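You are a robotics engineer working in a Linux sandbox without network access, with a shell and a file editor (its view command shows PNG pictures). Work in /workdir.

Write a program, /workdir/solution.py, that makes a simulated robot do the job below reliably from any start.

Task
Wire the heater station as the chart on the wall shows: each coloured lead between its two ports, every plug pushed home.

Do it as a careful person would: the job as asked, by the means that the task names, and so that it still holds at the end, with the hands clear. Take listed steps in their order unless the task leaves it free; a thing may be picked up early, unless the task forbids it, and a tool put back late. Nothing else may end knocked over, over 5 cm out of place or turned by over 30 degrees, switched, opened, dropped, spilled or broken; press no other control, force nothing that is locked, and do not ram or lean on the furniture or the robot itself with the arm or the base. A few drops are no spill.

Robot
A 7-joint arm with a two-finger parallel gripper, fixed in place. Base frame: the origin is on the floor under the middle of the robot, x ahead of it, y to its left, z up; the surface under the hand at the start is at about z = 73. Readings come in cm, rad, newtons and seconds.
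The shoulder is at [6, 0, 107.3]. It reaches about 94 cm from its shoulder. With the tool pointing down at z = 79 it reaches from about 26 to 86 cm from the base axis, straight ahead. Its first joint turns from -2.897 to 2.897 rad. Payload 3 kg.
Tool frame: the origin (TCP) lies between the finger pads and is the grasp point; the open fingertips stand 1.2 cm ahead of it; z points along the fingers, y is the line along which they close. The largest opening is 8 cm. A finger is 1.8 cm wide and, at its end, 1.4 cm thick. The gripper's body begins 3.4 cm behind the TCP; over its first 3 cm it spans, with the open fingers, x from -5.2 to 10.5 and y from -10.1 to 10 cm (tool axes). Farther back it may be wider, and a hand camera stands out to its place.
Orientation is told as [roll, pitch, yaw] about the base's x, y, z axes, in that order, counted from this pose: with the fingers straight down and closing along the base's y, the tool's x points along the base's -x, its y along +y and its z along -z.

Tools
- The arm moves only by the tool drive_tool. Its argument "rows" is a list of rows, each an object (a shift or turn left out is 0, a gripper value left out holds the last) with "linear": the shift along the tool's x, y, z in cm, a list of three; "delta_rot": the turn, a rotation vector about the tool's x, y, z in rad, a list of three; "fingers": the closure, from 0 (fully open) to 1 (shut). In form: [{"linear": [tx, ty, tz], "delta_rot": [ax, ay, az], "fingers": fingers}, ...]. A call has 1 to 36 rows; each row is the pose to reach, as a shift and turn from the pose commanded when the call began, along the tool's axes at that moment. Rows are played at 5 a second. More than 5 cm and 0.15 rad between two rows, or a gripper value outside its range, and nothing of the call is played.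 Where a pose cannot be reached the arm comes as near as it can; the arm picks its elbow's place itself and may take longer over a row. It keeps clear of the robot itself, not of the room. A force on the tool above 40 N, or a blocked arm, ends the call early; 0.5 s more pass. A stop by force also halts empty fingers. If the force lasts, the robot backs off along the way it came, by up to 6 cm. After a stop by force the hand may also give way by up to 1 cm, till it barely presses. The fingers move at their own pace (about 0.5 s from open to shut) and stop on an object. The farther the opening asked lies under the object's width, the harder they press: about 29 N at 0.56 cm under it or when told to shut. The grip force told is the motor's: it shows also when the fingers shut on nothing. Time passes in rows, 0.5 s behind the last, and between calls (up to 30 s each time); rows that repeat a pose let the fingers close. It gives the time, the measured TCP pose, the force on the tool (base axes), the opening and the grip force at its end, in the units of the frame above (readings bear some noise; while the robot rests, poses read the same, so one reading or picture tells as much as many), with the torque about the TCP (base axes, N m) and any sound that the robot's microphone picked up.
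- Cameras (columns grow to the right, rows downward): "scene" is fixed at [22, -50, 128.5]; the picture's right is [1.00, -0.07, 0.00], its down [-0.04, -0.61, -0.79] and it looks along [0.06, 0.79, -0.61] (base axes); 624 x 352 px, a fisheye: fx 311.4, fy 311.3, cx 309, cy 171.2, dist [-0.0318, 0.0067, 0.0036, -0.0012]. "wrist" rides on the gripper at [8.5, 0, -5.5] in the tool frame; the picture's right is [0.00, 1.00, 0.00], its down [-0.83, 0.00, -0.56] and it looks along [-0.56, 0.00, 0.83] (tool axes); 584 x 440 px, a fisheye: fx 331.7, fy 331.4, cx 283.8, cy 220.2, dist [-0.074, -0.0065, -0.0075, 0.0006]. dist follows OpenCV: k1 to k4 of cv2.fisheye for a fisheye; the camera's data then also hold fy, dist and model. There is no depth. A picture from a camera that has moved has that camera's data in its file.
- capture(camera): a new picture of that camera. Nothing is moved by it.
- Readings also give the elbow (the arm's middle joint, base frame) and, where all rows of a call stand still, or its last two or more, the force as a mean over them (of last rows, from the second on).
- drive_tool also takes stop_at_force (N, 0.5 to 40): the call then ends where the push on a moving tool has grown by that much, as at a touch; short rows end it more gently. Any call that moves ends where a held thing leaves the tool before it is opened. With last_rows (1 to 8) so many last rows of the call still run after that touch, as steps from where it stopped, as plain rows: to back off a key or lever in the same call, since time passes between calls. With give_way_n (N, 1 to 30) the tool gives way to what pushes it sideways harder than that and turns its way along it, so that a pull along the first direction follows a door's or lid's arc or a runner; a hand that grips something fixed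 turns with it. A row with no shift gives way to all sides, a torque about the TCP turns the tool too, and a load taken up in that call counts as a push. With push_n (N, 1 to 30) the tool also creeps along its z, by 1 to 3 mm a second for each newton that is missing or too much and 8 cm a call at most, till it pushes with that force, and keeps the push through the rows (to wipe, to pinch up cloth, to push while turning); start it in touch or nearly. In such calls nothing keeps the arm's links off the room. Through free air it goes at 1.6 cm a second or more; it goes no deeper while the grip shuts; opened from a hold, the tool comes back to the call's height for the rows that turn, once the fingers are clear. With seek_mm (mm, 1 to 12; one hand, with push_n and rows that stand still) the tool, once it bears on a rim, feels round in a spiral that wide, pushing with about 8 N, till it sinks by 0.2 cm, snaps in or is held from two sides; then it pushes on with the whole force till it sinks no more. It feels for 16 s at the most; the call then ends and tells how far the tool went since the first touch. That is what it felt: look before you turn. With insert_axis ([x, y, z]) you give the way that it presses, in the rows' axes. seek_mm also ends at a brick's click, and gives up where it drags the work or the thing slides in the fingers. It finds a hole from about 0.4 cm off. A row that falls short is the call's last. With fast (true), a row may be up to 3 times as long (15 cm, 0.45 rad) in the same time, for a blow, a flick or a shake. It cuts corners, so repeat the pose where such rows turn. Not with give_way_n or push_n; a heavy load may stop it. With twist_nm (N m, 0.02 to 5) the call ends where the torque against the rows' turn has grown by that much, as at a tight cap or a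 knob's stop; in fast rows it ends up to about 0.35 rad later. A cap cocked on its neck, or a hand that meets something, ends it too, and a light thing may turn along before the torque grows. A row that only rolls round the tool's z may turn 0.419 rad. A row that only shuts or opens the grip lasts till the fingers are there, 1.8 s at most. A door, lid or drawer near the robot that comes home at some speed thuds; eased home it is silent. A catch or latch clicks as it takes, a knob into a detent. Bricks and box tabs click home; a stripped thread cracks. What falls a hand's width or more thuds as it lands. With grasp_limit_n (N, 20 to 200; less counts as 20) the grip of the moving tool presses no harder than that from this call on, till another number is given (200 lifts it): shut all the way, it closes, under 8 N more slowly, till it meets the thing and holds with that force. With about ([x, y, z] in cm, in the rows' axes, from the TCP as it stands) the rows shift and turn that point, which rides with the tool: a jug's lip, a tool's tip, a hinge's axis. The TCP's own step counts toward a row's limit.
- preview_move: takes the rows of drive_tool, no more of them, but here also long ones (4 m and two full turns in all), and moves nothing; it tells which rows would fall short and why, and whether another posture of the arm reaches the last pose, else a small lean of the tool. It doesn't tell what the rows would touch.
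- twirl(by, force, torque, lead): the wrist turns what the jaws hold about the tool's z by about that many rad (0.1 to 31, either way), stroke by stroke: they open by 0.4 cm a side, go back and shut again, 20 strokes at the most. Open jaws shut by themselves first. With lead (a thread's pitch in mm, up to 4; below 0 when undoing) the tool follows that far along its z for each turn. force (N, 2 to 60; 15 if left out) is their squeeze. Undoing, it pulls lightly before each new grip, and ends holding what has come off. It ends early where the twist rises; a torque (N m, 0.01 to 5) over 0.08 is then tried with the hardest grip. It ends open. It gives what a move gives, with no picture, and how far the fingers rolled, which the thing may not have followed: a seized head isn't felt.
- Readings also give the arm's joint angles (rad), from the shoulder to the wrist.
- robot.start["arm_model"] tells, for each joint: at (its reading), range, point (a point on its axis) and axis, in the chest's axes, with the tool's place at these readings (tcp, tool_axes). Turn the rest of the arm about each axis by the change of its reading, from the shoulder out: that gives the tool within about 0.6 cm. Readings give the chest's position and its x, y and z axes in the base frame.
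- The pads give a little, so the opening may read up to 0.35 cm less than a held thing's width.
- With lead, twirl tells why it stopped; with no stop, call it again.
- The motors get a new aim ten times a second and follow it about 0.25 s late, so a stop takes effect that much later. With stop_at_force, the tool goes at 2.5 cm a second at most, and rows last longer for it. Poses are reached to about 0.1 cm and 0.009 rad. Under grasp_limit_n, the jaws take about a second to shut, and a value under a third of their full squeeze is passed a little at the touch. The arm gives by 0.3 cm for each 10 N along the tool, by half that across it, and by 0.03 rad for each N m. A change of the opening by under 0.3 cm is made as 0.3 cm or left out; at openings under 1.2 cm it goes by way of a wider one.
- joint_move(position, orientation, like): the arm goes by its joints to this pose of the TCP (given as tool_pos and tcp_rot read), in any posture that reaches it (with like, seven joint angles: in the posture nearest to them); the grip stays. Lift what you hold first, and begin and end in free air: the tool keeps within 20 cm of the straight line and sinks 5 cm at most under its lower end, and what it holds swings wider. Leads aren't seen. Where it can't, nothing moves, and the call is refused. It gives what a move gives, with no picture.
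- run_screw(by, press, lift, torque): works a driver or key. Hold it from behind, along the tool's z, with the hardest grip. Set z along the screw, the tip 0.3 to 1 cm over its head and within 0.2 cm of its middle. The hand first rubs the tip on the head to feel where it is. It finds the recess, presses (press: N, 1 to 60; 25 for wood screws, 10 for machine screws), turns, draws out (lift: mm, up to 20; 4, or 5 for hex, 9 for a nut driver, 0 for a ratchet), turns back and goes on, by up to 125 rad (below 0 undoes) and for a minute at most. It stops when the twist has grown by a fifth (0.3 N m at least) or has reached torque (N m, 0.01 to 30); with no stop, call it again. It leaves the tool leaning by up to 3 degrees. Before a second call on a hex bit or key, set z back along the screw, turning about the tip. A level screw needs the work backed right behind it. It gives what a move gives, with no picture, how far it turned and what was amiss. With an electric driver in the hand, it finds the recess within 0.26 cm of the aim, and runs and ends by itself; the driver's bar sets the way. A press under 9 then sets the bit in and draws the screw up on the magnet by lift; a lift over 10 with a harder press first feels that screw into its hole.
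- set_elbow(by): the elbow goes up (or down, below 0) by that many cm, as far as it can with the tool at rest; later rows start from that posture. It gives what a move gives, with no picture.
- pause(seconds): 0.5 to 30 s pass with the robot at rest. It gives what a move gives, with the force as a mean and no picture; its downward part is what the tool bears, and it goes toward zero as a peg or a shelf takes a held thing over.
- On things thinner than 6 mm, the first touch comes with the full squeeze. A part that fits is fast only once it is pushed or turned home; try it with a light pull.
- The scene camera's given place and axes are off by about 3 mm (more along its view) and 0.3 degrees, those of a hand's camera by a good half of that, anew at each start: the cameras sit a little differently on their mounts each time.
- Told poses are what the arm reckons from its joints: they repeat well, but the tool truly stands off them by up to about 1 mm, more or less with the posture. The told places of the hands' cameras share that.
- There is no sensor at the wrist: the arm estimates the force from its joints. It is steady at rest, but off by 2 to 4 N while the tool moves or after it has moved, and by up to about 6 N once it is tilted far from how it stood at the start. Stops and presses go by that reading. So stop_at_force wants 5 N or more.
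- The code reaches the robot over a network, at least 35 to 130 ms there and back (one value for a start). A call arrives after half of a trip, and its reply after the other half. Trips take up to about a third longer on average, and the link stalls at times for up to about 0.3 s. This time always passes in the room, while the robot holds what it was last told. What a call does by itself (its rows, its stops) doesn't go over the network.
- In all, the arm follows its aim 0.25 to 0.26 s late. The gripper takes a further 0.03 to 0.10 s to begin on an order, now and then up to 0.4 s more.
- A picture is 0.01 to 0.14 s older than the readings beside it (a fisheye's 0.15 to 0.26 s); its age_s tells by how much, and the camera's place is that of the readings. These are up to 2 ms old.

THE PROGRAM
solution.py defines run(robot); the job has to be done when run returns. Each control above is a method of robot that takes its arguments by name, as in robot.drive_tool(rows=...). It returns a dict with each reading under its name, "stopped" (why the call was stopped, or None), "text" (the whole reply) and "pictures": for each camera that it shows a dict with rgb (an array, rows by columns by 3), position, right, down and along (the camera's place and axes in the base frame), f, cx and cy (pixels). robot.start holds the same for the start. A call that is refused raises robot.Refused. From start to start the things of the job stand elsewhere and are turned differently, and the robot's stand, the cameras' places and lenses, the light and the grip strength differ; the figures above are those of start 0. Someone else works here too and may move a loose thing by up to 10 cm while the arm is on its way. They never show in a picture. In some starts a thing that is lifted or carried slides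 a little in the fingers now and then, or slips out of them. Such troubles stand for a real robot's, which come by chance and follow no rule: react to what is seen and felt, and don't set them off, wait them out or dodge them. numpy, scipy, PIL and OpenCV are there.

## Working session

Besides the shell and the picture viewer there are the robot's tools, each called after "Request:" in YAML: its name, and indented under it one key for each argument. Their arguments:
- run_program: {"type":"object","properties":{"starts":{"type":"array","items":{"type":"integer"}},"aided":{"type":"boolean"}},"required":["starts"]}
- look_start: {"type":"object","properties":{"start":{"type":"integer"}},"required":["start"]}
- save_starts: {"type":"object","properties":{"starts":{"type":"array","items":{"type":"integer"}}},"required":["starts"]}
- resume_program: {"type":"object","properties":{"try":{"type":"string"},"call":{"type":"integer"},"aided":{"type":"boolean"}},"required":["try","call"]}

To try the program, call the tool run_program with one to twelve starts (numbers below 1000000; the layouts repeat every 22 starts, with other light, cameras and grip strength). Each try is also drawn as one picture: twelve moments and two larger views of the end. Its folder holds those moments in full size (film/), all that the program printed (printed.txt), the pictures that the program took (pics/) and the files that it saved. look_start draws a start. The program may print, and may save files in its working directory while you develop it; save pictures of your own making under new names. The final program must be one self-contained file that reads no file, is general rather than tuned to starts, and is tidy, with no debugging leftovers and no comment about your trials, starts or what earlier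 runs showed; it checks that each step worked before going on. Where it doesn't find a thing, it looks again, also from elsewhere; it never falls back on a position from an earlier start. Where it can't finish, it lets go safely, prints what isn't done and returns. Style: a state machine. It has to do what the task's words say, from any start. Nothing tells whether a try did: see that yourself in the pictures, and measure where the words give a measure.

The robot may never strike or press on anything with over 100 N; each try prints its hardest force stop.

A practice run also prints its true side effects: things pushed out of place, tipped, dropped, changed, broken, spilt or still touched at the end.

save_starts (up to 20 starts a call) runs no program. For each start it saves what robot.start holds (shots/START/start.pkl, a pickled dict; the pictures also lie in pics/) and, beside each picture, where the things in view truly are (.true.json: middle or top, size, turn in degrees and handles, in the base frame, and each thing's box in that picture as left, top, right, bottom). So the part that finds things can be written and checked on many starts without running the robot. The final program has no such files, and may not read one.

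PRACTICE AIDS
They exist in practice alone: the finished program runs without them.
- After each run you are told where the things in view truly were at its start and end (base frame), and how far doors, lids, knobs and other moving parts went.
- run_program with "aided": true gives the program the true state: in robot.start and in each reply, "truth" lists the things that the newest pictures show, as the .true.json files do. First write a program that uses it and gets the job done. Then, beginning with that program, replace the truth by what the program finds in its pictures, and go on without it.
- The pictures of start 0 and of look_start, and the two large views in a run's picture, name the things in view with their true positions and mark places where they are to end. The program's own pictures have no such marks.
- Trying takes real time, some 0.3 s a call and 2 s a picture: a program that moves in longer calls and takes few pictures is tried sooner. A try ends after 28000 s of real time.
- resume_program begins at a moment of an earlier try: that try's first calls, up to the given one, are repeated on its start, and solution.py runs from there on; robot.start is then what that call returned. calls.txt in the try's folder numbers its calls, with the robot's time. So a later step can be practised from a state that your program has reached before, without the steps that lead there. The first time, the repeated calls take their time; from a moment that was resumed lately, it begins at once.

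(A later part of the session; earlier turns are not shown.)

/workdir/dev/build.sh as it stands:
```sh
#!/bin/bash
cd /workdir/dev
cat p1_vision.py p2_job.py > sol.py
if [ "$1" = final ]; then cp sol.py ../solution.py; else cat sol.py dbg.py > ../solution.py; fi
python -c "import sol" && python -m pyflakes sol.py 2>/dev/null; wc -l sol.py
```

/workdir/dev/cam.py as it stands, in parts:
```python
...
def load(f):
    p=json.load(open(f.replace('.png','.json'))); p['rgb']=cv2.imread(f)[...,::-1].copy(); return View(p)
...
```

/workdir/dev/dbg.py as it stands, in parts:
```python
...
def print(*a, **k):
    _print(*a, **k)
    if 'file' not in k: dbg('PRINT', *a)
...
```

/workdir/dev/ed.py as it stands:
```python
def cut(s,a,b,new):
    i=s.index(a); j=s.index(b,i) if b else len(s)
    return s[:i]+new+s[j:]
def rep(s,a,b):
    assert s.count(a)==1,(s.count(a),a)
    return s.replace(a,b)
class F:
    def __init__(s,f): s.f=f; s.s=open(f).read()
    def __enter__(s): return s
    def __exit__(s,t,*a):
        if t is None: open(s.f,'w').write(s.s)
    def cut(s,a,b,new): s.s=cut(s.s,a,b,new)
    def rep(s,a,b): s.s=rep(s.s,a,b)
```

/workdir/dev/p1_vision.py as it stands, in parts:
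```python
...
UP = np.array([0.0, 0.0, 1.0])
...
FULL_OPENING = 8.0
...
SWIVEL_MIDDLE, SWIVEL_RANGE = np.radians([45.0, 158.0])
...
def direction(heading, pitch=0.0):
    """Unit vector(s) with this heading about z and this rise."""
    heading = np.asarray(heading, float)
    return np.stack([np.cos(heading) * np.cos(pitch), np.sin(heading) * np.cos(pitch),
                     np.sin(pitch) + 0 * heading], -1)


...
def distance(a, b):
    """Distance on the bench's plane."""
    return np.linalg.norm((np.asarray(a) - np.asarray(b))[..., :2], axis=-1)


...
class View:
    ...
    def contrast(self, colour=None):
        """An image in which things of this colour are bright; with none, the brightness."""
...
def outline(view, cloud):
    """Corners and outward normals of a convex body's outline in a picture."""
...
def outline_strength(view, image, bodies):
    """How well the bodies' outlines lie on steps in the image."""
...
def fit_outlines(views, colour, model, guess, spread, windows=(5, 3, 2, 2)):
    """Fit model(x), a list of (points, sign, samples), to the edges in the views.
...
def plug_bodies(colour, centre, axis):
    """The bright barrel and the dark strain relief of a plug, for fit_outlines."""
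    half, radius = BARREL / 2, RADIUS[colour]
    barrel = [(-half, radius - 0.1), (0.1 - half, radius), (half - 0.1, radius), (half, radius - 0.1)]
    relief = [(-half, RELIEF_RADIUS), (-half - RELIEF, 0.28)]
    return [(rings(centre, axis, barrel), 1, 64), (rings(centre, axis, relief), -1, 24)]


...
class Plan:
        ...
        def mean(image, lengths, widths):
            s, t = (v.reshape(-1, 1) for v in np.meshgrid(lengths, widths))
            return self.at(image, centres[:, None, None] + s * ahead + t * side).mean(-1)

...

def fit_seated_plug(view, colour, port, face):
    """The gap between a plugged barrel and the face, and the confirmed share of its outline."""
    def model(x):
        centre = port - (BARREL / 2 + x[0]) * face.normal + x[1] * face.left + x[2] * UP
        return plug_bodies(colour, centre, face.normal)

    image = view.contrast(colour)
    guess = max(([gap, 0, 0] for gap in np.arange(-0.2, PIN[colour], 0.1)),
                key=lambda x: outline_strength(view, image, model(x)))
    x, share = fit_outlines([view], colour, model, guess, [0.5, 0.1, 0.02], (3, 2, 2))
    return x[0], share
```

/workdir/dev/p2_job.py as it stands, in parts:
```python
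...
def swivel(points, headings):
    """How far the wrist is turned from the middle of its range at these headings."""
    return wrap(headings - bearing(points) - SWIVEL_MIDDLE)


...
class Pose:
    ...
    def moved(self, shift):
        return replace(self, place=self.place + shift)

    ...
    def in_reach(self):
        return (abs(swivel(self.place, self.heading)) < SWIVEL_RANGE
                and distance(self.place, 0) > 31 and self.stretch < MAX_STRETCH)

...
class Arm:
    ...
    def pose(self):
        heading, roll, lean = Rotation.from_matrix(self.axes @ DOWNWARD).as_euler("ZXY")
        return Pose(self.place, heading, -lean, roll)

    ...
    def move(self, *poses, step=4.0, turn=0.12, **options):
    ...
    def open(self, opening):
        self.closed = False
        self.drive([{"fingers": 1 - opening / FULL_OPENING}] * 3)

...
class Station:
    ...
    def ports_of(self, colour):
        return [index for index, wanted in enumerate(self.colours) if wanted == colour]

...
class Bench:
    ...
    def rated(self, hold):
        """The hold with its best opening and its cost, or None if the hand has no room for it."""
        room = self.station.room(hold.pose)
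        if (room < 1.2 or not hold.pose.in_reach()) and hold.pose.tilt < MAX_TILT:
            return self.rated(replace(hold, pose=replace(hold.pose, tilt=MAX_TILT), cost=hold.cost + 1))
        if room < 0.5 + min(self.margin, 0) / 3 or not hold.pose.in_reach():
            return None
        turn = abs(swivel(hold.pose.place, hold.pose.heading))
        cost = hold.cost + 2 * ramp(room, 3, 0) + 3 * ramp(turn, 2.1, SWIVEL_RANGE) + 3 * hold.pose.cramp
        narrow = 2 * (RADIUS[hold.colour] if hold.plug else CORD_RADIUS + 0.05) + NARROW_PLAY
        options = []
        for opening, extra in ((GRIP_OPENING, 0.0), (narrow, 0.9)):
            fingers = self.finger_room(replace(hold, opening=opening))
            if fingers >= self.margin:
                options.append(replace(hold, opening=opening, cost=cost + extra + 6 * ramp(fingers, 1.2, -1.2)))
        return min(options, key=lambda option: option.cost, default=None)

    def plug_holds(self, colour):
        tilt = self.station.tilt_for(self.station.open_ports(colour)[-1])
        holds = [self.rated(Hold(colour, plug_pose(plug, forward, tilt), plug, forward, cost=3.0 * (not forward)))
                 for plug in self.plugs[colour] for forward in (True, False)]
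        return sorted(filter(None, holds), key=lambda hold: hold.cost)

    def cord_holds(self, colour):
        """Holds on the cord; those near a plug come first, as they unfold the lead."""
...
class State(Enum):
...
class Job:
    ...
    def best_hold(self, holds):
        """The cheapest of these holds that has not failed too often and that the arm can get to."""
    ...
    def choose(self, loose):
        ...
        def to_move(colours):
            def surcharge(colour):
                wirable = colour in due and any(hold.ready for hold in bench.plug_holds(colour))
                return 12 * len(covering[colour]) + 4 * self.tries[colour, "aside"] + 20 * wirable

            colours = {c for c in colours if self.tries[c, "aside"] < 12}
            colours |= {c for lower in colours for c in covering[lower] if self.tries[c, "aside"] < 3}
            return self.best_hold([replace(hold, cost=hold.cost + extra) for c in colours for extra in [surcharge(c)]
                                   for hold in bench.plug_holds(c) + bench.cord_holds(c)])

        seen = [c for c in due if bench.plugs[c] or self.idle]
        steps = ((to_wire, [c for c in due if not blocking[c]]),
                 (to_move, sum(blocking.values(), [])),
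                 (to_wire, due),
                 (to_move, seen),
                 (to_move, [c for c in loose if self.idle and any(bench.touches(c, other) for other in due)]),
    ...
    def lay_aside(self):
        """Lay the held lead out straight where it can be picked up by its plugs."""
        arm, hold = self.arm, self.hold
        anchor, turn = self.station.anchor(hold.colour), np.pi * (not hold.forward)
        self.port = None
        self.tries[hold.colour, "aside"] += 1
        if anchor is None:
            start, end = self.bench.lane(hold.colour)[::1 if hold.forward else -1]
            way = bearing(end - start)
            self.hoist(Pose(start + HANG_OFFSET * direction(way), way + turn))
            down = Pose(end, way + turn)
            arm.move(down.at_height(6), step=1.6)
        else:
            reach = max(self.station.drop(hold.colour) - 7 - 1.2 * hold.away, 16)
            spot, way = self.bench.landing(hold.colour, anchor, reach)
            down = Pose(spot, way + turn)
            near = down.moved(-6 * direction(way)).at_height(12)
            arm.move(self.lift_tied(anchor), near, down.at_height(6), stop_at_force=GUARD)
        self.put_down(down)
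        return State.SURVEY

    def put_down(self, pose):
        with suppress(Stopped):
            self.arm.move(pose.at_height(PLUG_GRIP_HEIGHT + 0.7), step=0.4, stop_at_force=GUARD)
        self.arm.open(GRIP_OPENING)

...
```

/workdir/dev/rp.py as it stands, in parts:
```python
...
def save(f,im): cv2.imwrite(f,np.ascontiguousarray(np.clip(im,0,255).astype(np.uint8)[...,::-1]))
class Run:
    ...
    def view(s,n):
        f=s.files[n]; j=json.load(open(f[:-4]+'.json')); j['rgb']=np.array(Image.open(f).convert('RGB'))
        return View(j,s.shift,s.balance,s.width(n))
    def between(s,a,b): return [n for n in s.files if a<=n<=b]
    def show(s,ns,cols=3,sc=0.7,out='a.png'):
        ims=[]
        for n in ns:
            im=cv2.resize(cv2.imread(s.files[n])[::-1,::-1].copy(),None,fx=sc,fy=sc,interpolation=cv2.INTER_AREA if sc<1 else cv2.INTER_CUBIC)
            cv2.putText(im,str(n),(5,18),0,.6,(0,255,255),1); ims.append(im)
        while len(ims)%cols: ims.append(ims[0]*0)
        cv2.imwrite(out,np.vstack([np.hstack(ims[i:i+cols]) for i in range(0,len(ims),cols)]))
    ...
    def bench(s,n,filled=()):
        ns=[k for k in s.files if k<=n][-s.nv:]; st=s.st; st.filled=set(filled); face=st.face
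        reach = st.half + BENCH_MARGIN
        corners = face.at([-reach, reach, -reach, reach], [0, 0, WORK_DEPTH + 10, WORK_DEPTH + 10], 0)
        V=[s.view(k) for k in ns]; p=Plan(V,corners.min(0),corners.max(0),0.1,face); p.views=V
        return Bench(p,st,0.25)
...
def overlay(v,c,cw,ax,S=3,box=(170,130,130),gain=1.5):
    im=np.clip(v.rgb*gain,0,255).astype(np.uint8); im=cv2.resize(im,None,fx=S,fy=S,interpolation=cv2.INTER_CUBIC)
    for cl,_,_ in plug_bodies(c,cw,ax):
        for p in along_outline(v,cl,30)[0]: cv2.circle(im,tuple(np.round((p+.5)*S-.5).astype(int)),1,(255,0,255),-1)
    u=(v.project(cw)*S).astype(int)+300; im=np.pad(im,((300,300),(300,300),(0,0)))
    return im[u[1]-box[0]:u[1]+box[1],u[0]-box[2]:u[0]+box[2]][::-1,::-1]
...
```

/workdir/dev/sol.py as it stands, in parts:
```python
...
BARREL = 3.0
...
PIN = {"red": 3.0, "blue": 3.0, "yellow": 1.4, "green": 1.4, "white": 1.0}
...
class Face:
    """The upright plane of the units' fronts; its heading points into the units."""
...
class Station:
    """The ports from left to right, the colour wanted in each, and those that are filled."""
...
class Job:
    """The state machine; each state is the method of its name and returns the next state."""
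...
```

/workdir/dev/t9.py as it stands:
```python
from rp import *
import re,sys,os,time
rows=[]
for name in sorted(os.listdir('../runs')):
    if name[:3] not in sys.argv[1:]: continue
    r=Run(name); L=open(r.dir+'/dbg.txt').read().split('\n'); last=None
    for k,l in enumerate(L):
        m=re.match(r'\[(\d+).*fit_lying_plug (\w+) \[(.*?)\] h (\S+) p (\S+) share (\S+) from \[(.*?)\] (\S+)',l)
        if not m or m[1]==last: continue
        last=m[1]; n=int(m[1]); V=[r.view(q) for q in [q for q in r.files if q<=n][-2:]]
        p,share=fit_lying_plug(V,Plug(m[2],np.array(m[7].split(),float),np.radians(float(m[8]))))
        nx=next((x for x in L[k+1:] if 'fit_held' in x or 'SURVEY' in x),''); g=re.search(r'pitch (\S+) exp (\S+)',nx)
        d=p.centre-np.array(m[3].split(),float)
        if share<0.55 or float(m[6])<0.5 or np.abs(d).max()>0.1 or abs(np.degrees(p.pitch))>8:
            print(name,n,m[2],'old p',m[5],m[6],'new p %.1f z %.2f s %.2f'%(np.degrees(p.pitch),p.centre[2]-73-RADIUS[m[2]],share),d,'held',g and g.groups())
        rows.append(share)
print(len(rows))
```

View /workdir/dev/a.png

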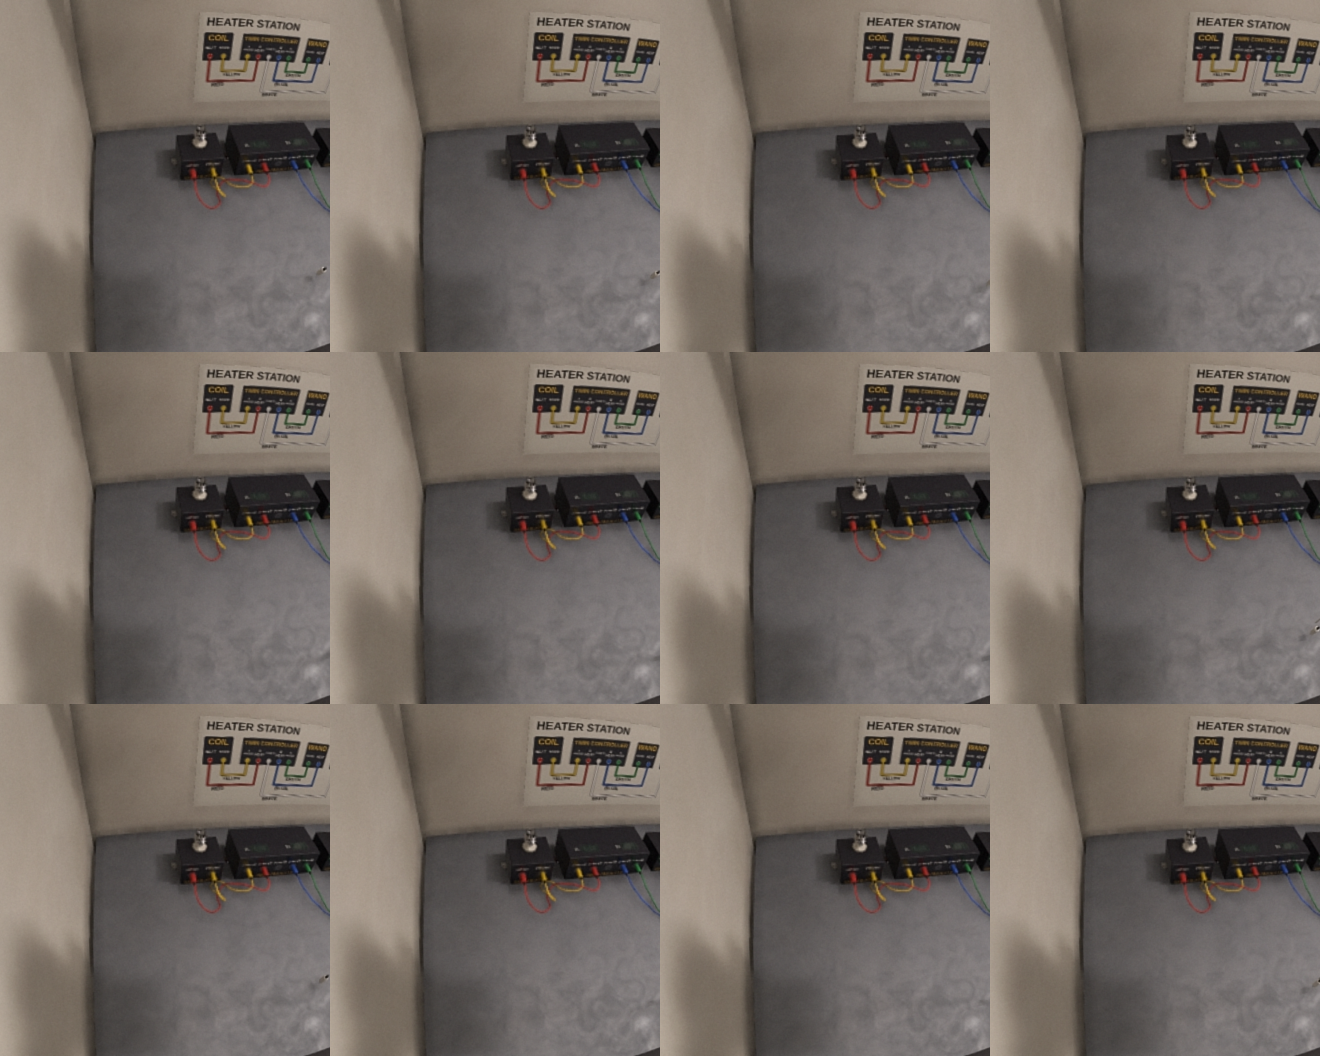

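```bash
cd /workdir && python - <<'E'
import cv2,glob,numpy as np
fs=sorted(glob.glob('/workdir/runs/015_start19/pics/*scene.png'),key=lambda f:int(f.split('/')[-1].split('_')[0]))[-14:]
ims=[cv2.convertScaleAbs(cv2.imread(f)[150:352,424:624],alpha=1.5) for f in fs]
cv2.imwrite('/workdir/dev/a.png',np.vstack([np.hstack(ims[i:i+7]) for i in range(0,14,7)]))
E
```

```text
(no output)
```

View /workdir/dev/a.png

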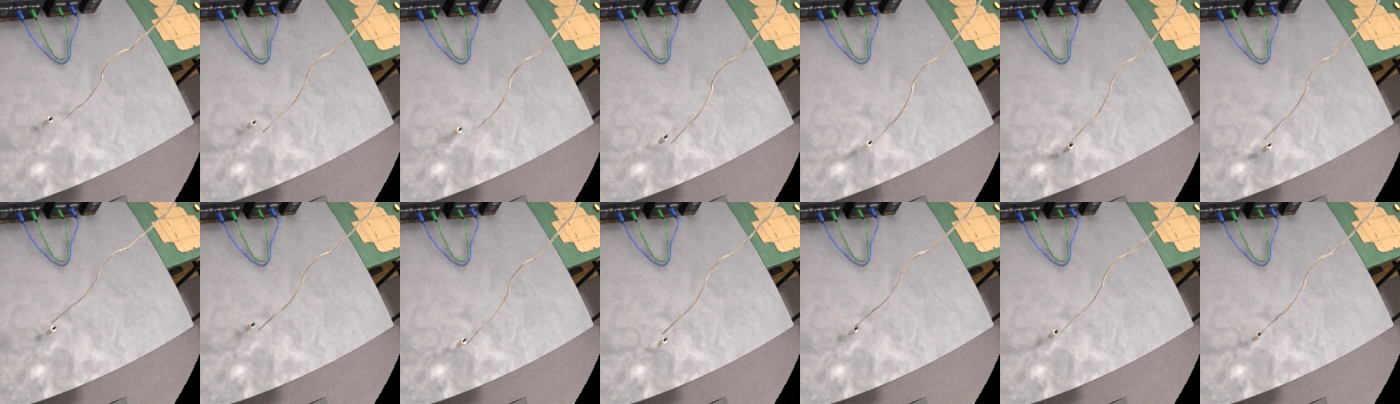

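```bash
cd /workdir && cat > solution.py <<'E'
def run(robot):
    for k in range(4):
        r=robot.capture(camera="scene")
        r=robot.pause(seconds=0.6)
E
```

```text
(no output)
```

Request:
resume_program:
  try: "014_start19"
  call: 656

```text
start 19: the program ran to its end; ended at 1198 s after 8 calls; force stops 0; side effects: hs white b is still touched; picture: runs/016_start19/film.png
truly, at the start (base frame, cm): red lead middle [72.1, -16.7, 73.4]; red plug middle [69.5, -4.3, 73.8], turned 13.0 degrees; red plug middle [74.0, -2.8, 73.8], turned -30.0 degrees; yellow lead middle [67.1, -28.0, 73.3]; yellow plug middle [64.4, -17.7, 73.6], turned -68.0 degrees; yellow plug middle [69.2, -17.6, 73.6], turned -129.0 degrees; blue lead middle [75.0, 23.5, 73.3]; blue plug middle [69.0, 11.2, 73.8], turned -165.0 degrees; blue plug middle [73.6, 9.8, 73.8], turned -33.0 degrees; green lead middle [62.0, 42.5, 73.3]; green plug middle [59.9, 32.1, 73.6], turned -136.0 degrees; green plug middle [64.7, 32.3, 73.6], turned -144.0 degrees; white lead middle [51.3, 14.2, 73.3]; white plug middle [47.9, -1.2, 73.7], turned -166.0 degrees; white plug middle [52.6, -1.6, 73.7], turned -11.0 degrees
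truly, at the end (base frame, cm): red lead middle [72.8, 24.3, 75.9]; red plug middle [79.3, 11.6, 77.2], turned -90.0 degrees; red plug middle [79.3, 33.9, 77.2], turned -90.0 degrees; yellow lead middle [75.1, 24.3, 74.9]; blue lead middle [67.7, -9.3, 75.5]; blue plug middle [79.3, 1.2, 77.2], turned 90.0 degrees; blue plug middle [79.3, -21.1, 77.2], turned 90.0 degrees; green lead middle [68.8, -9.8, 75.0]; green plug middle [78.5, -15.1, 77.2], turned -75.0 degrees; white lead middle [42.7, -13.7, 78.8]; white plug middle [22.0, -1.7, 66.4], turned -75.0 degrees; white plug middle [65.5, -29.0, 87.6], turned -75.0 degrees
```

```bash
cd /workdir; python - <<'E'
import cv2,glob,numpy as np
fs=sorted(glob.glob('/workdir/runs/016_start19/pics/*scene.png'),key=lambda f:int(f.split('/')[-1].split('_')[0]))[-4:]
ims=[cv2.convertScaleAbs(cv2.imread(f),alpha=1.5) for f in fs]
cv2.imwrite('/workdir/dev/a.png',np.vstack([np.hstack(ims[i:i+2]) for i in range(0,4,2)]))
E
```

```text
(no output)
```

View /workdir/dev/a.png

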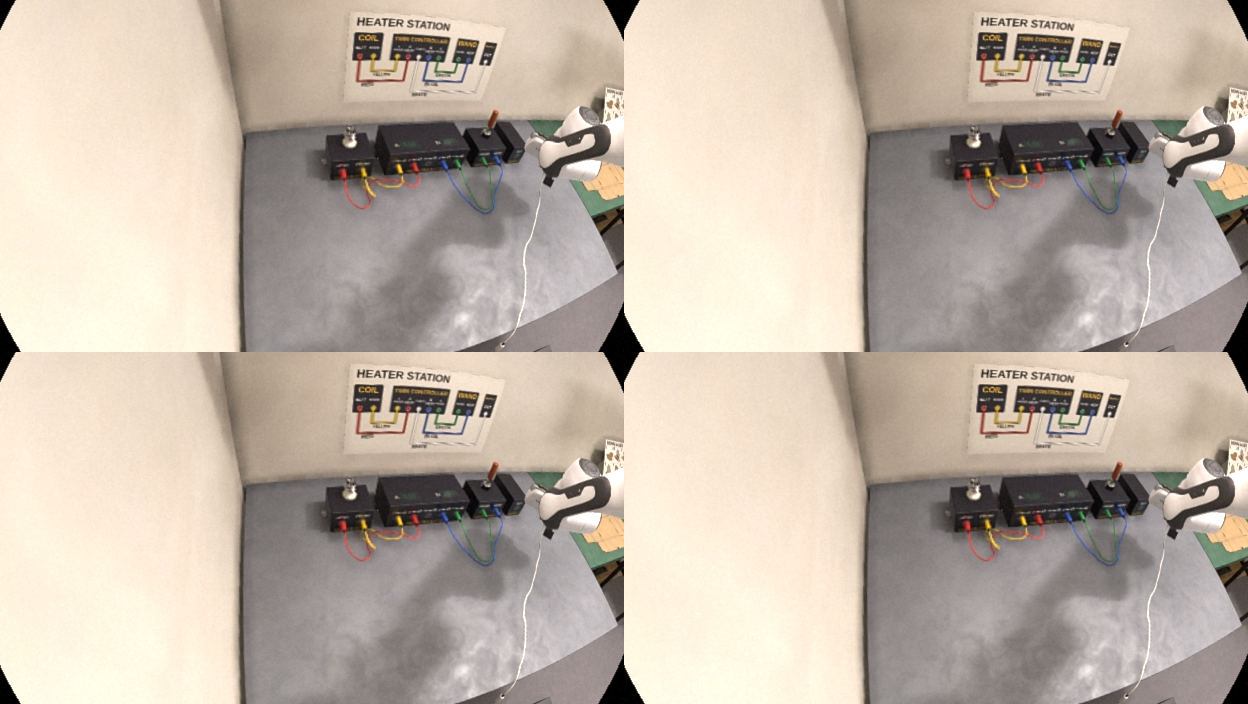

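```bash
cd /workdir/dev && cat > e21.py <<'E'
from ed import *
with F('p2_job.py') as f:
    f.rep('''        self.put_down(down)
        return State.SURVEY
''','''        self.put_down(down)
        arm.move(arm.pose.moved(3 * UP), step=1.0)
        arm.open(FULL_OPENING)
        return State.SURVEY
''')
    f.rep('''        if room < 0.5 + min(self.margin, 0) / 3 or not hold.pose.in_reach():
            return None
        turn = abs(swivel(hold.pose.place, hold.pose.heading))
''','''        turn = abs(swivel(hold.pose.place, hold.pose.heading))
        if room < 0.5 + min(self.margin, 0) / 3 or turn > SWIVEL_RANGE - 0.2 * self.margin or not hold.pose.in_reach():
            return None
''')
    f.rep('''            def surcharge(colour):
                wirable = colour in due and any(hold.ready for hold in bench.plug_holds(colour))
                return 12 * len(covering[colour]) + 4 * self.tries[colour, "aside"] + 20 * wirable

            colours = {c for c in colours if self.tries[c, "aside"] < 12}
            colours |= {c for lower in colours for c in covering[lower] if self.tries[c, "aside"] < 3}
            return self.best_hold([replace(hold, cost=hold.cost + extra) for c in colours for extra in [surcharge(c)]
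                                   for hold in bench.plug_holds(c) + bench.cord_holds(c)])
''','''            colours = {c for c in colours if self.tries[c, "aside"] < 12}
            colours |= {c for lower in colours for c in covering[lower] if self.tries[c, "aside"] < 3}
            holds = []
            for colour in sorted(colours):
                options = bench.plug_holds(colour) + bench.cord_holds(colour)
                wirable = colour in due and any(hold.ready for hold in options)
                extra = 12 * len(covering[colour]) + 4 * self.tries[colour, "aside"] + 20 * wirable
                holds += [replace(hold, cost=hold.cost + extra) for hold in options]
            return self.best_hold(holds)
''')
E
python e21.py && ./build.sh && awk -F'[][ ]' '$2>=170 && $2<=285' /workdir/runs/014_start15/dbg.txt | grep -v "set_elbow\|pause" | cut -c1-200; python - <<'E'
from rp import *
r=Run('014_start15'); print(r.between(173,200)); r.show([n for n in r.between(174,179)]+[n for n in r.between(195,197)]+r.between(269,271),cols=3,sc=0.8)
E
```

```text
1590 sol.py
[172 320s]    look_over_bench red:(36 18 h72 s1.6),(39 23 h80 s1.6) blue:(43 -27 h100 s1.6),(45 -31 h78 s1.4) yellow:(60 36 h89 s1.6) green:(60 23 h-95 s1.6),(53 24 h-102 s1.6) white:(47 1 h-78 s1.5),
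[173 320s] SURVEY -> GRASP yellow plug fwd=True [60.19 35.55 74.58] h 89 cost 0.0 o 2.8 port 1 cpu 0.9
[175 327s]     joint_move stopped: None heard: None [60.11, 35.5, 100.09] [1.1, 1.3, -0.7] 7.96 [0.295, 0.295, 0.25, 1.936, 0.325, 0.757, -1.239]
[179 331s] PRINT The yellow lead is not as it was seen from above.
[179 331s] GRASP -> SURVEY w 7.96 fz  cpu 0.1
[193 348s]    look_over_bench red:(36 18 h72 s1.6),(39 23 h80 s1.6) blue:(43 -27 h100 s1.6),(45 -31 h78 s1.4) yellow:(60 36 h82 s1.6) green:(53 24 h-103 s1.6),(60 23 h-90 s1.6) white:(51 2 h-78 s1.5),
[194 348s] SURVEY -> GRASP yellow plug fwd=True [60.11 35.62 74.58] h 82 cost 0.0 o 2.8 port 1 cpu 0.9
[197 356s] PRINT The yellow lead is not as it was seen from above.
[197 356s] GRASP -> SURVEY w 7.96 fz  cpu 0.1
[204 366s]     joint_move stopped: None heard: None [51.76, 12.88, 104.98] [2.2, 1.9, 1.5] 7.96 [0.274, -0.119, -0.012, 2.239, 0.04, 1.152, 0.243]
[208 371s]    look_over_bench red:(36 18 h72 s1.6),(39 23 h80 s1.6) blue:(43 -27 h98 s1.6),(45 -31 h78 s1.4) yellow:(60 36 h85 s1.6) green:(53 24 h-102 s1.6),(60 23 h-90 s1.6) white:(52 2 h-80 s1.5),(
[209 371s] SURVEY -> GRASP yellow cord fwd=False [60.83 17.96 74.51] h -34 cost 37.3 o 2.8 port None cpu 1.5
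[221 393s]    sink_to -0.01 [61.6  17.82 74.5 ] j [0.41, 0.674, -0.136, 2.094, -0.899, 0.222, 1.714]
[222 395s] GRASP -> LAY_ASIDE w 0.26 fz 0 -1 0 -1 -1 -1 cpu 0.4
[222 395s]    landing [68.59 28.28] 134
[225 412s] LAY_ASIDE -> SURVEY  cpu 0.0
[235 425s]    look_over_bench red:(36 18 h70 s1.6),(39 23 h80 s1.6) blue:(43 -27 h98 s1.6),(45 -31 h80 s1.4) yellow:(59 35 h130 s1.6) green:(53 24 h-102 s1.6),(60 23 h-87 s1.6) white:(51 2 h-78 s1.6),
[236 425s] SURVEY -> GRASP yellow cord fwd=False [63.3  30.59 74.51] h -41 cost 15.1 o 2.8 port None cpu 1.6
[250 450s]    sink_to 0.06 [63.64 30.39 74.57] j [0.361, 0.833, 0.187, 1.731, -0.806, 0.691, 2.068]
[251 451s] GRASP -> LAY_ASIDE w 0.3 fz 0 -0 -1 -1 -1 -1 cpu 0.4
[251 451s]    landing [66.97 33.05] 128
[254 465s] LAY_ASIDE -> SURVEY  cpu 0.0
[263 477s]     joint_move stopped: None heard: None [51.69, 12.94, 105.01] [1.1, 2.1, 0.7] 7.99 [0.22, -0.119, 0.044, 2.238, 0.04, 1.155, 0.248]
[267 482s]    look_over_bench red:(39 23 h78 s1.6),(36 18 h72 s1.6) blue:(43 -27 h98 s1.6),(45 -31 h78 s1.4) yellow:(63 39 h132 s1.6) green:(53 24 h-102 s1.6),(60 23 h-90 s1.6) white:(51 2 h-78 s1.5),
[268 482s] SURVEY -> GRASP yellow plug fwd=True [63.81 38.14 74.58] h 132 cost 2.3 o 2.8 port 1 cpu 0.9
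[271 489s] PRINT The yellow lead is not as it was seen from above.
[271 489s] GRASP -> SURVEY w 7.99 fz  cpu 0.1
[278 500s]     joint_move stopped: None heard: None [51.69, 12.92, 105.05] [1.2, 0.1, 1.0] 7.99 [0.26, -0.119, 0.003, 2.238, 0.038, 1.157, 0.243]
[282 505s]    look_over_bench red:(36 18 h72 s1.6),(39 23 h80 s1.6) blue:(43 -27 h98 s1.6),(45 -31 h80 s1.4) yellow:(63 39 h130 s1.6) green:(53 24 h-102 s1.6),(60 23 h-87 s1.6) white:(51 2 h-80 s1.5),
[283 505s] SURVEY -> GRASP yellow plug fwd=True [63.76 38.11 74.58] h 130 cost 2.3 o 2.8 port 1 cpu 0.9
[179, 185, 187, 189, 193, 197]
```

View /workdir/dev/a.png

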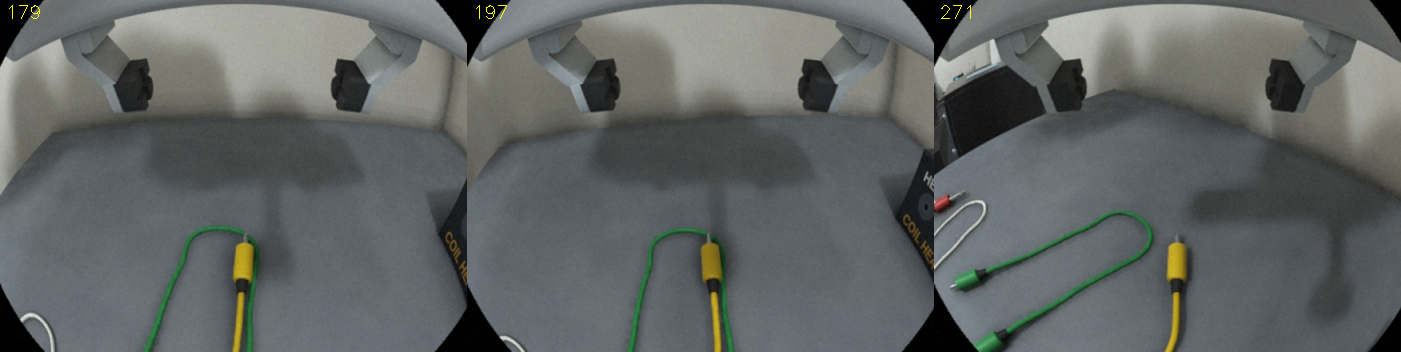

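```bash
cd /workdir/dev && awk -F'[][ ]' '$2>=760 && $2<=815' /workdir/runs/014_start19/dbg.txt | grep -v "set_elbow\|pause" | cut -c1-160; cat > mkres.py <<'E'
# usage: mkres.py run filled state [extra python]
import sys,pickle,numpy as np
d=pickle.load(open(f'/workdir/runs/{sys.argv[1]}/log.pkl','rb')); p,h,ports,cols=d['station']
tail=f'''
_old=Job.calibrate
def _resume(s):
    s.shift,s.balance=np.array({list(map(float,d['shift']))}),np.array({list(map(float,d['balance']))})
    s.station=Station(Face(np.array({p.tolist()}),{float(h)}),[np.array(q) for q in {[q.tolist() for q in ports]}],{tuple(cols)},set({sys.argv[2]}))
    s.arm.reading=s.robot.pause(seconds=0.5)
    {sys.argv[4] if len(sys.argv)>4 else 'pass'}
    return State.{sys.argv[3]}
Job.calibrate=_resume
'''
open('/workdir/solution.py','w').write(open('sol.py').read()+open('dbg.py').read()+tail)
E
python mkres.py 014_start19 "range(10)" INSPECT
```

```text
[762 1371s] CARRY -> AIM  cpu 0.0
[764 1374s]    fit_held_plug white centre [-0.36  0.    1.08] exp [-0.34 -0.    1.04] pitch 19.6 exp 20.2 share 1.00
[766 1376s] AIM -> PUSH  cpu 0.1
[773 1386s]     drive_tool stopped: None heard: snap [77.52, 6.38, 78.04] [-9.3, 1.2, -0.6] 1.28 [0.234, 0.841, -0.138, 1.735, 0.211, 0.236, -0.042]
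[776 1390s] PUSH -> RELEASE 1.54:0* 1.24:0 0.97:-1 0.76:3 0.53:6 0.41:10 0.04:9* -0.09:12* -0.09:23* -0.09:13* lat [-0.01  4.46] cpu 0.0
[778 1394s] RELEASE -> CHECK_PORT  cpu 0.0
[780 1395s]    fit_seated_plug white gap -0.02 share 0.86
[780 1395s] CHECK_PORT -> SURVEY  cpu 0.1
[780 1395s] SURVEY -> INSPECT  cpu 0.0
[784 1401s]    fit_seated_plug red gap -0.02 share 0.86
[786 1402s]    fit_seated_plug yellow gap -0.03 share 0.84
[788 1405s]    fit_seated_plug yellow gap 0.01 share 0.86
[790 1406s]    fit_seated_plug red gap -0.02 share 0.84
[792 1408s]    fit_seated_plug white gap 0.01 share 0.89
[794 1410s]    fit_seated_plug blue gap 0.01 share 0.88
[796 1412s]    fit_seated_plug green gap -0.02 share 0.86
[798 1414s]    fit_seated_plug green gap 0.02 share 0.86
[802 1418s]    fit_seated_plug blue gap -0.01 share 0.88
[806 1422s]    fit_seated_plug white gap 0.25 share 0.48
[810 1426s]    fit_seated_plug white gap 0.25 share 0.72
[810 1426s] INSPECT -> FINISH  cpu 1.0
[813 1430s] PRINT All leads are wired as the chart shows.
[813 1430s] FINISH -> DONE  cpu 0.0
```

Request:
resume_program:
  try: "014_start19"
  call: 780

```text
start 19: the program ran to its end; ended at 1510 s after 100 calls; force stops 0; side effects: none; picture: runs/017_start19/film.png
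truly, at the start (base frame, cm): red lead middle [72.1, -16.7, 73.4]; red plug middle [69.5, -4.3, 73.8], turned 13.0 degrees; red plug middle [74.0, -2.8, 73.8], turned -30.0 degrees; yellow lead middle [67.1, -28.0, 73.3]; yellow plug middle [64.4, -17.7, 73.6], turned -68.0 degrees; yellow plug middle [69.2, -17.6, 73.6], turned -129.0 degrees; blue lead middle [75.0, 23.5, 73.3]; blue plug middle [69.0, 11.2, 73.8], turned -165.0 degrees; blue plug middle [73.6, 9.8, 73.8], turned -33.0 degrees; green lead middle [62.0, 42.5, 73.3]; green plug middle [59.9, 32.1, 73.6], turned -136.0 degrees; green plug middle [64.7, 32.3, 73.6], turned -144.0 degrees; white lead middle [51.3, 14.2, 73.3]; white plug middle [47.9, -1.2, 73.7], turned -166.0 degrees; white plug middle [52.6, -1.6, 73.7], turned -11.0 degrees
truly, at the end (base frame, cm): red lead middle [72.8, 24.3, 75.9]; red plug middle [79.3, 11.6, 77.2], turned -90.0 degrees; red plug middle [79.3, 33.9, 77.2], turned -90.0 degrees; yellow lead middle [75.1, 24.3, 74.9]; yellow plug middle [78.5, 16.8, 77.2], turned -96.0 degrees; yellow plug middle [78.5, 27.9, 77.2], turned -91.0 degrees; blue lead middle [67.6, -9.3, 75.8]; blue plug middle [79.3, 1.2, 77.2], turned 90.0 degrees; blue plug middle [79.3, -21.1, 77.2], turned 90.0 degrees; green lead middle [68.9, -9.7, 74.9]; green plug middle [78.5, -15.1, 77.2], turned -77.0 degrees; green plug middle [78.5, -4.0, 77.2], turned -89.0 degrees; white lead middle [68.0, -11.6, 74.8]; white plug middle [78.3, 6.4, 77.2], turned -89.0 degrees; white plug middle [78.3, -32.1, 77.2], turned 73.0 degrees
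truly, parts that move: brown mailer left inner wall turns from 90 (shut) to 0 (open) degrees: 0 at the start, 0 to 0 on the way, 0 at the end; brown mailer left wall top turns from 90 (shut) to 0 (open) degrees: 0 at the start, 0 to 0 on the way, 0 at the end
All leads are wired as the chart shows.
```

```bash
cd /workdir && grep -v "set_elbow\|pause" runs/017_start19/dbg.txt | cut -c1-220
```

```text
[5 1402s]    fit_seated_plug red gap -0.03 share 0.89
[7 1404s]    fit_seated_plug yellow gap 0.02 share 0.86
[9 1406s]    fit_seated_plug yellow gap 0.02 share 0.88
[11 1407s]    fit_seated_plug red gap 0.00 share 0.84
[13 1409s]    fit_seated_plug white gap -0.03 share 0.84
[15 1411s]    fit_seated_plug blue gap 0.01 share 0.86
[17 1413s]    fit_seated_plug green gap 0.01 share 0.86
[19 1415s]    fit_seated_plug green gap 0.03 share 0.86
[23 1419s]    fit_seated_plug blue gap -0.02 share 0.86
[27 1423s]    fit_seated_plug white gap 0.18 share 0.53
[31 1427s]    fit_seated_plug white gap 0.28 share 0.56
[35 1430s]    fit_seated_plug white gap 0.18 share 0.62
[35 1430s] INSPECT -> CHECK_PORT  cpu 1.3
[39 1434s]    fit_seated_plug white gap 0.24 share 0.59
[43 1438s]    fit_seated_plug white gap 0.14 share 0.62
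[47 1441s]    fit_seated_plug white gap 0.23 share 0.62
[51 1449s] CHECK_PORT -> PUSH  cpu 0.4
[67 1472s] PUSH -> RELEASE 0.22:0 0.19:9 0.00:15 -0.02:20 -0.04:23 -0.10:25 -0.12:25 -0.20:26 -0.27:27 -0.36:27 -0.47:28 -0.59:27 -0.62:26 -0.70:27 -0.72:28 -0.72:19 lat [6.05 4.17] cpu 0.0
[69 1476s] RELEASE -> CHECK_PORT  cpu 0.0
[73 1479s]    fit_seated_plug white gap -0.00 share 0.88
[73 1479s] CHECK_PORT -> SURVEY  cpu 0.1
[73 1479s] SURVEY -> INSPECT  cpu 0.0
[75 1484s]    fit_seated_plug red gap -0.02 share 0.88
[77 1486s]    fit_seated_plug yellow gap 0.02 share 0.88
[79 1488s]    fit_seated_plug yellow gap 0.02 share 0.86
[81 1490s]    fit_seated_plug red gap -0.00 share 0.86
[83 1492s]    fit_seated_plug white gap 0.01 share 0.88
[85 1493s]    fit_seated_plug blue gap -0.02 share 0.86
[87 1495s]    fit_seated_plug green gap -0.00 share 0.86
[89 1497s]    fit_seated_plug green gap 0.01 share 0.88
[93 1501s]    fit_seated_plug blue gap -0.04 share 0.89
[97 1505s]    fit_seated_plug white gap 0.01 share 0.86
[97 1505s] INSPECT -> FINISH  cpu 0.9
[100 1510s] PRINT All leads are wired as the chart shows.
[100 1510s] FINISH -> DONE  cpu 0.0
```

```bash
cd /workdir/dev && sed -n 60,90p rp.py; python - <<'E'
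from rp import *
r=Run('017_start19')
files=sorted(glob.glob(r.dir+'/pics/*wrist.png'),key=lambda f:int(f.split('/')[-1].split('_')[0]))
caps=[q for q in r.log if q['call'][0]=='capture']; print(len(files),len(caps))
r.files={q['n']:f for q,f in zip(caps,files[-len(caps):])}
ims=[]
for n in (27,31,35,73):
    v=r.view(n); g,s=fit_seated_plug(v,'white',r.st.ports[9],r.st.face); print(g,s)
    ims.append(overlay(v,'white',r.st.ports[9]-(1.5+g)*r.st.face.normal,r.st.face.normal,S=5,box=(200,200,160)))
save('a.png',np.hstack(ims))
E
```

```text
    return overlay(v,c,v.tool_place+v.tool_axes@cen,v.tool_axes@barrel_axis(p))
def seated(r,n,i):
    v=r.view(n); c=r.st.colours[i]; port=r.st.ports[i]; gap,share=fit_seated_plug(v,c,port,r.st.face); print(n,c,round(gap,2),round(share,2))
    return overlay(v,c,port-(1.5+gap)*r.st.face.normal,r.st.face.normal)
def grid(ims,cols,f='a.png'):
    ims=list(ims)
    while len(ims)%cols: ims.append(ims[0]*0)
    save(f,np.vstack([np.hstack(ims[i:i+cols]) for i in range(0,len(ims),cols)]))
27 26
0.1832839952297126 0.53125
0.2797567097144312 0.5625
0.17711284835929064 0.625
-0.0026134029466144577 0.875
```

View /workdir/dev/a.png

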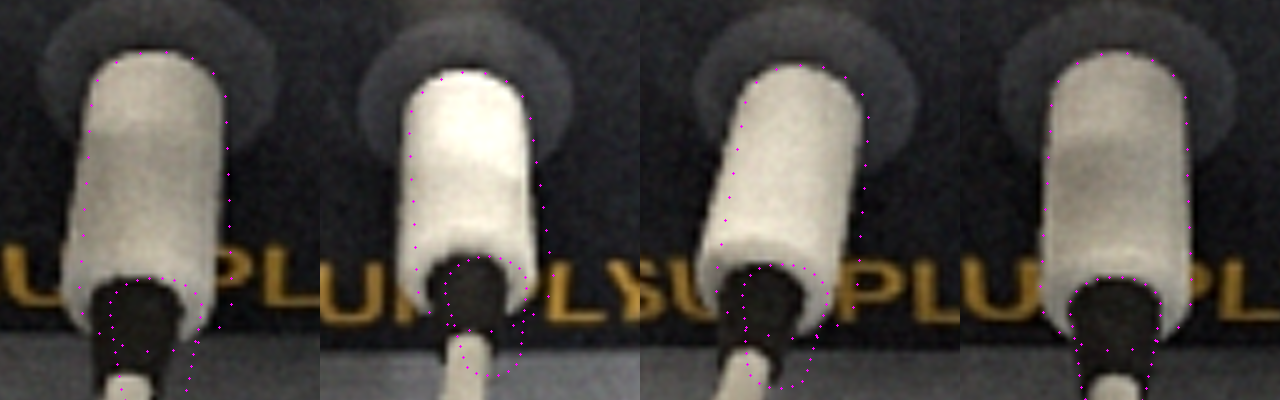

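```bash
cd /workdir/dev && cat > t16.py <<'E'
from rp import *
import re
from multiprocessing import Pool
def new(view, colour, port, face):
    def model(x):
        axis = direction(face.heading + x[3])
        return plug_bodies(colour, port - (BARREL / 2 + x[0]) * axis + x[1] * face.left + x[2] * UP, axis)
    image = view.contrast(colour)
    guess = max(([gap, 0, 0, turn] for gap, turn in product(np.arange(-0.2, PIN[colour], 0.1), (0, 0.06, -0.06))),
                key=lambda x: outline_strength(view, image, model(x)))
    x, share = fit_outlines([view], colour, model, guess, [0.5, 0.1, 0.02, 0.05], (3, 2, 2))
    return x[0], share, x[3]
def one(d):
    r=Run(d.split('/')[-1]); out=[]
    files=sorted(glob.glob(r.dir+'/pics/*wrist.png'),key=lambda f:int(f.split('/')[-1].split('_')[0]))
    caps=[q for q in r.log if q['call'][0]=='capture']
    r.files={q['n']:f for q,f in zip(caps,files[-len(caps):])}
    for l in open(d+'/dbg.txt'):
        g=re.match(r'\[(\d+) .*fit_seated_plug (\w+)',l)
        if g:
            v=r.view(int(g[1])); i=min(r.st.ports_of(g[2]),key=lambda i:distance(r.st.ports[i],v.tool_place))
            out.append((d[-11:],int(g[1]),g[2],*fit_seated_plug(v,g[2],r.st.ports[i],r.st.face),*new(v,g[2],r.st.ports[i],r.st.face)))
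    return out
if __name__=='__main__':
    R=sum(Pool(8).map(one,sorted(glob.glob('/workdir/runs/01[47]*'))),[])
    A=np.array([q[3:] for q in R]); ok=A[:,1]>0.75
    print(len(A),A[ok].mean(0),A[ok].std(0)*100,A[ok].min(0),A[ok].max(0))
    for q in R:
        if q[4]<0.75 or abs(q[5])>0.08 or q[6]<0.75: print(q[:3],np.array(q[3:]))
E
nproc; python t16.py
```

```text
2
273 [-0.    0.86 -0.    0.86 -0.  ] [3.16 2.15 3.19 2.23 0.45] [-0.1   0.78 -0.1   0.77 -0.01] [0.11 0.91 0.11 0.91 0.01]
('014_start15', 585, 'red') [-0.1   0.83 -0.1   0.83  0.  ]
('014_start15', 1031, 'white') [ 0.1   0.47  0.12  0.88 -0.06]
('014_start15', 1033, 'white') [ 0.14  0.61  0.11  0.88 -0.05]
('014_start16', 220, 'yellow') [0.45 0.17 0.45 0.17 0.01]
('014_start16', 222, 'yellow') [ 0.96  0.14  0.57  0.17 -0.05]
('014_start16', 224, 'yellow') [ 0.28  0.16  0.28  0.17 -0.01]
('014_start16', 893, 'yellow') [ 0.1   0.86  0.1   0.86 -0.  ]
('014_start18', 759, 'white') [-0.09  0.89 -0.09  0.89  0.  ]
('014_start19', 806, 'white') [ 0.25  0.48  0.22  0.86 -0.05]
('014_start19', 810, 'white') [ 0.25  0.72  0.23  0.88 -0.05]
('/014_start2', 690, 'blue') [-0.09  0.86 -0.09  0.86 -0.  ]
('/014_start3', 570, 'red') [-0.57  0.55 -0.55  0.52 -0.03]
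('/014_start3', 572, 'red') [-0.22  0.47 -0.62  0.61 -0.03]
('/014_start3', 574, 'red') [-0.16  0.05 -0.63  0.8  -0.03]
('/014_start8', 770, 'green') [ 0.11  0.84  0.11  0.84 -0.  ]
('/014_start9', 138, 'yellow') [ 0.08  0.88  0.08  0.88 -0.01]
('017_start19', 27, 'white') [ 0.18  0.53  0.17  0.86 -0.05]
('017_start19', 31, 'white') [ 0.28  0.56  0.24  0.88 -0.05]
('017_start19', 35, 'white') [ 0.18  0.62  0.17  0.88 -0.05]
('017_start19', 39, 'white') [ 0.24  0.59  0.2   0.86 -0.05]
('017_start19', 43, 'white') [ 0.14  0.62  0.17  0.88 -0.05]
('017_start19', 47, 'white') [ 0.23  0.62  0.2   0.89 -0.05]
```

```bash
cd /workdir/dev && cat > e22.py <<'E'
from ed import *
with F('p1_vision.py') as f:
    f.cut('def fit_seated_plug(',None,'''def fit_seated_plug(view, colour, port, face):
    """How far a plug in a port is from home, by its gap and its skew, and the confirmed share of its outline."""
    def model(x):
        axis = direction(face.heading + x[3])
        return plug_bodies(colour, port - (BARREL / 2 + x[0]) * axis + x[1] * face.left + x[2] * UP, axis)

    image = view.contrast(colour)
    guess = max(([gap, 0, 0, skew] for gap, skew in product(np.arange(-0.2, PIN[colour], 0.1), (0, 0.06, -0.06))),
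                key=lambda x: outline_strength(view, image, model(x)))
    x, share = fit_outlines([view], colour, model, guess, [0.5, 0.1, 0.02, 0.05], (3, 2, 2))
    return x[0] + BARREL * max(abs(x[3]) - 0.015, 0), share
''')
E
python e22.py && ./build.sh && python t9.py 2>&1 | tail -8 | cut -c1-200
```

```text
1590 sol.py
0
```

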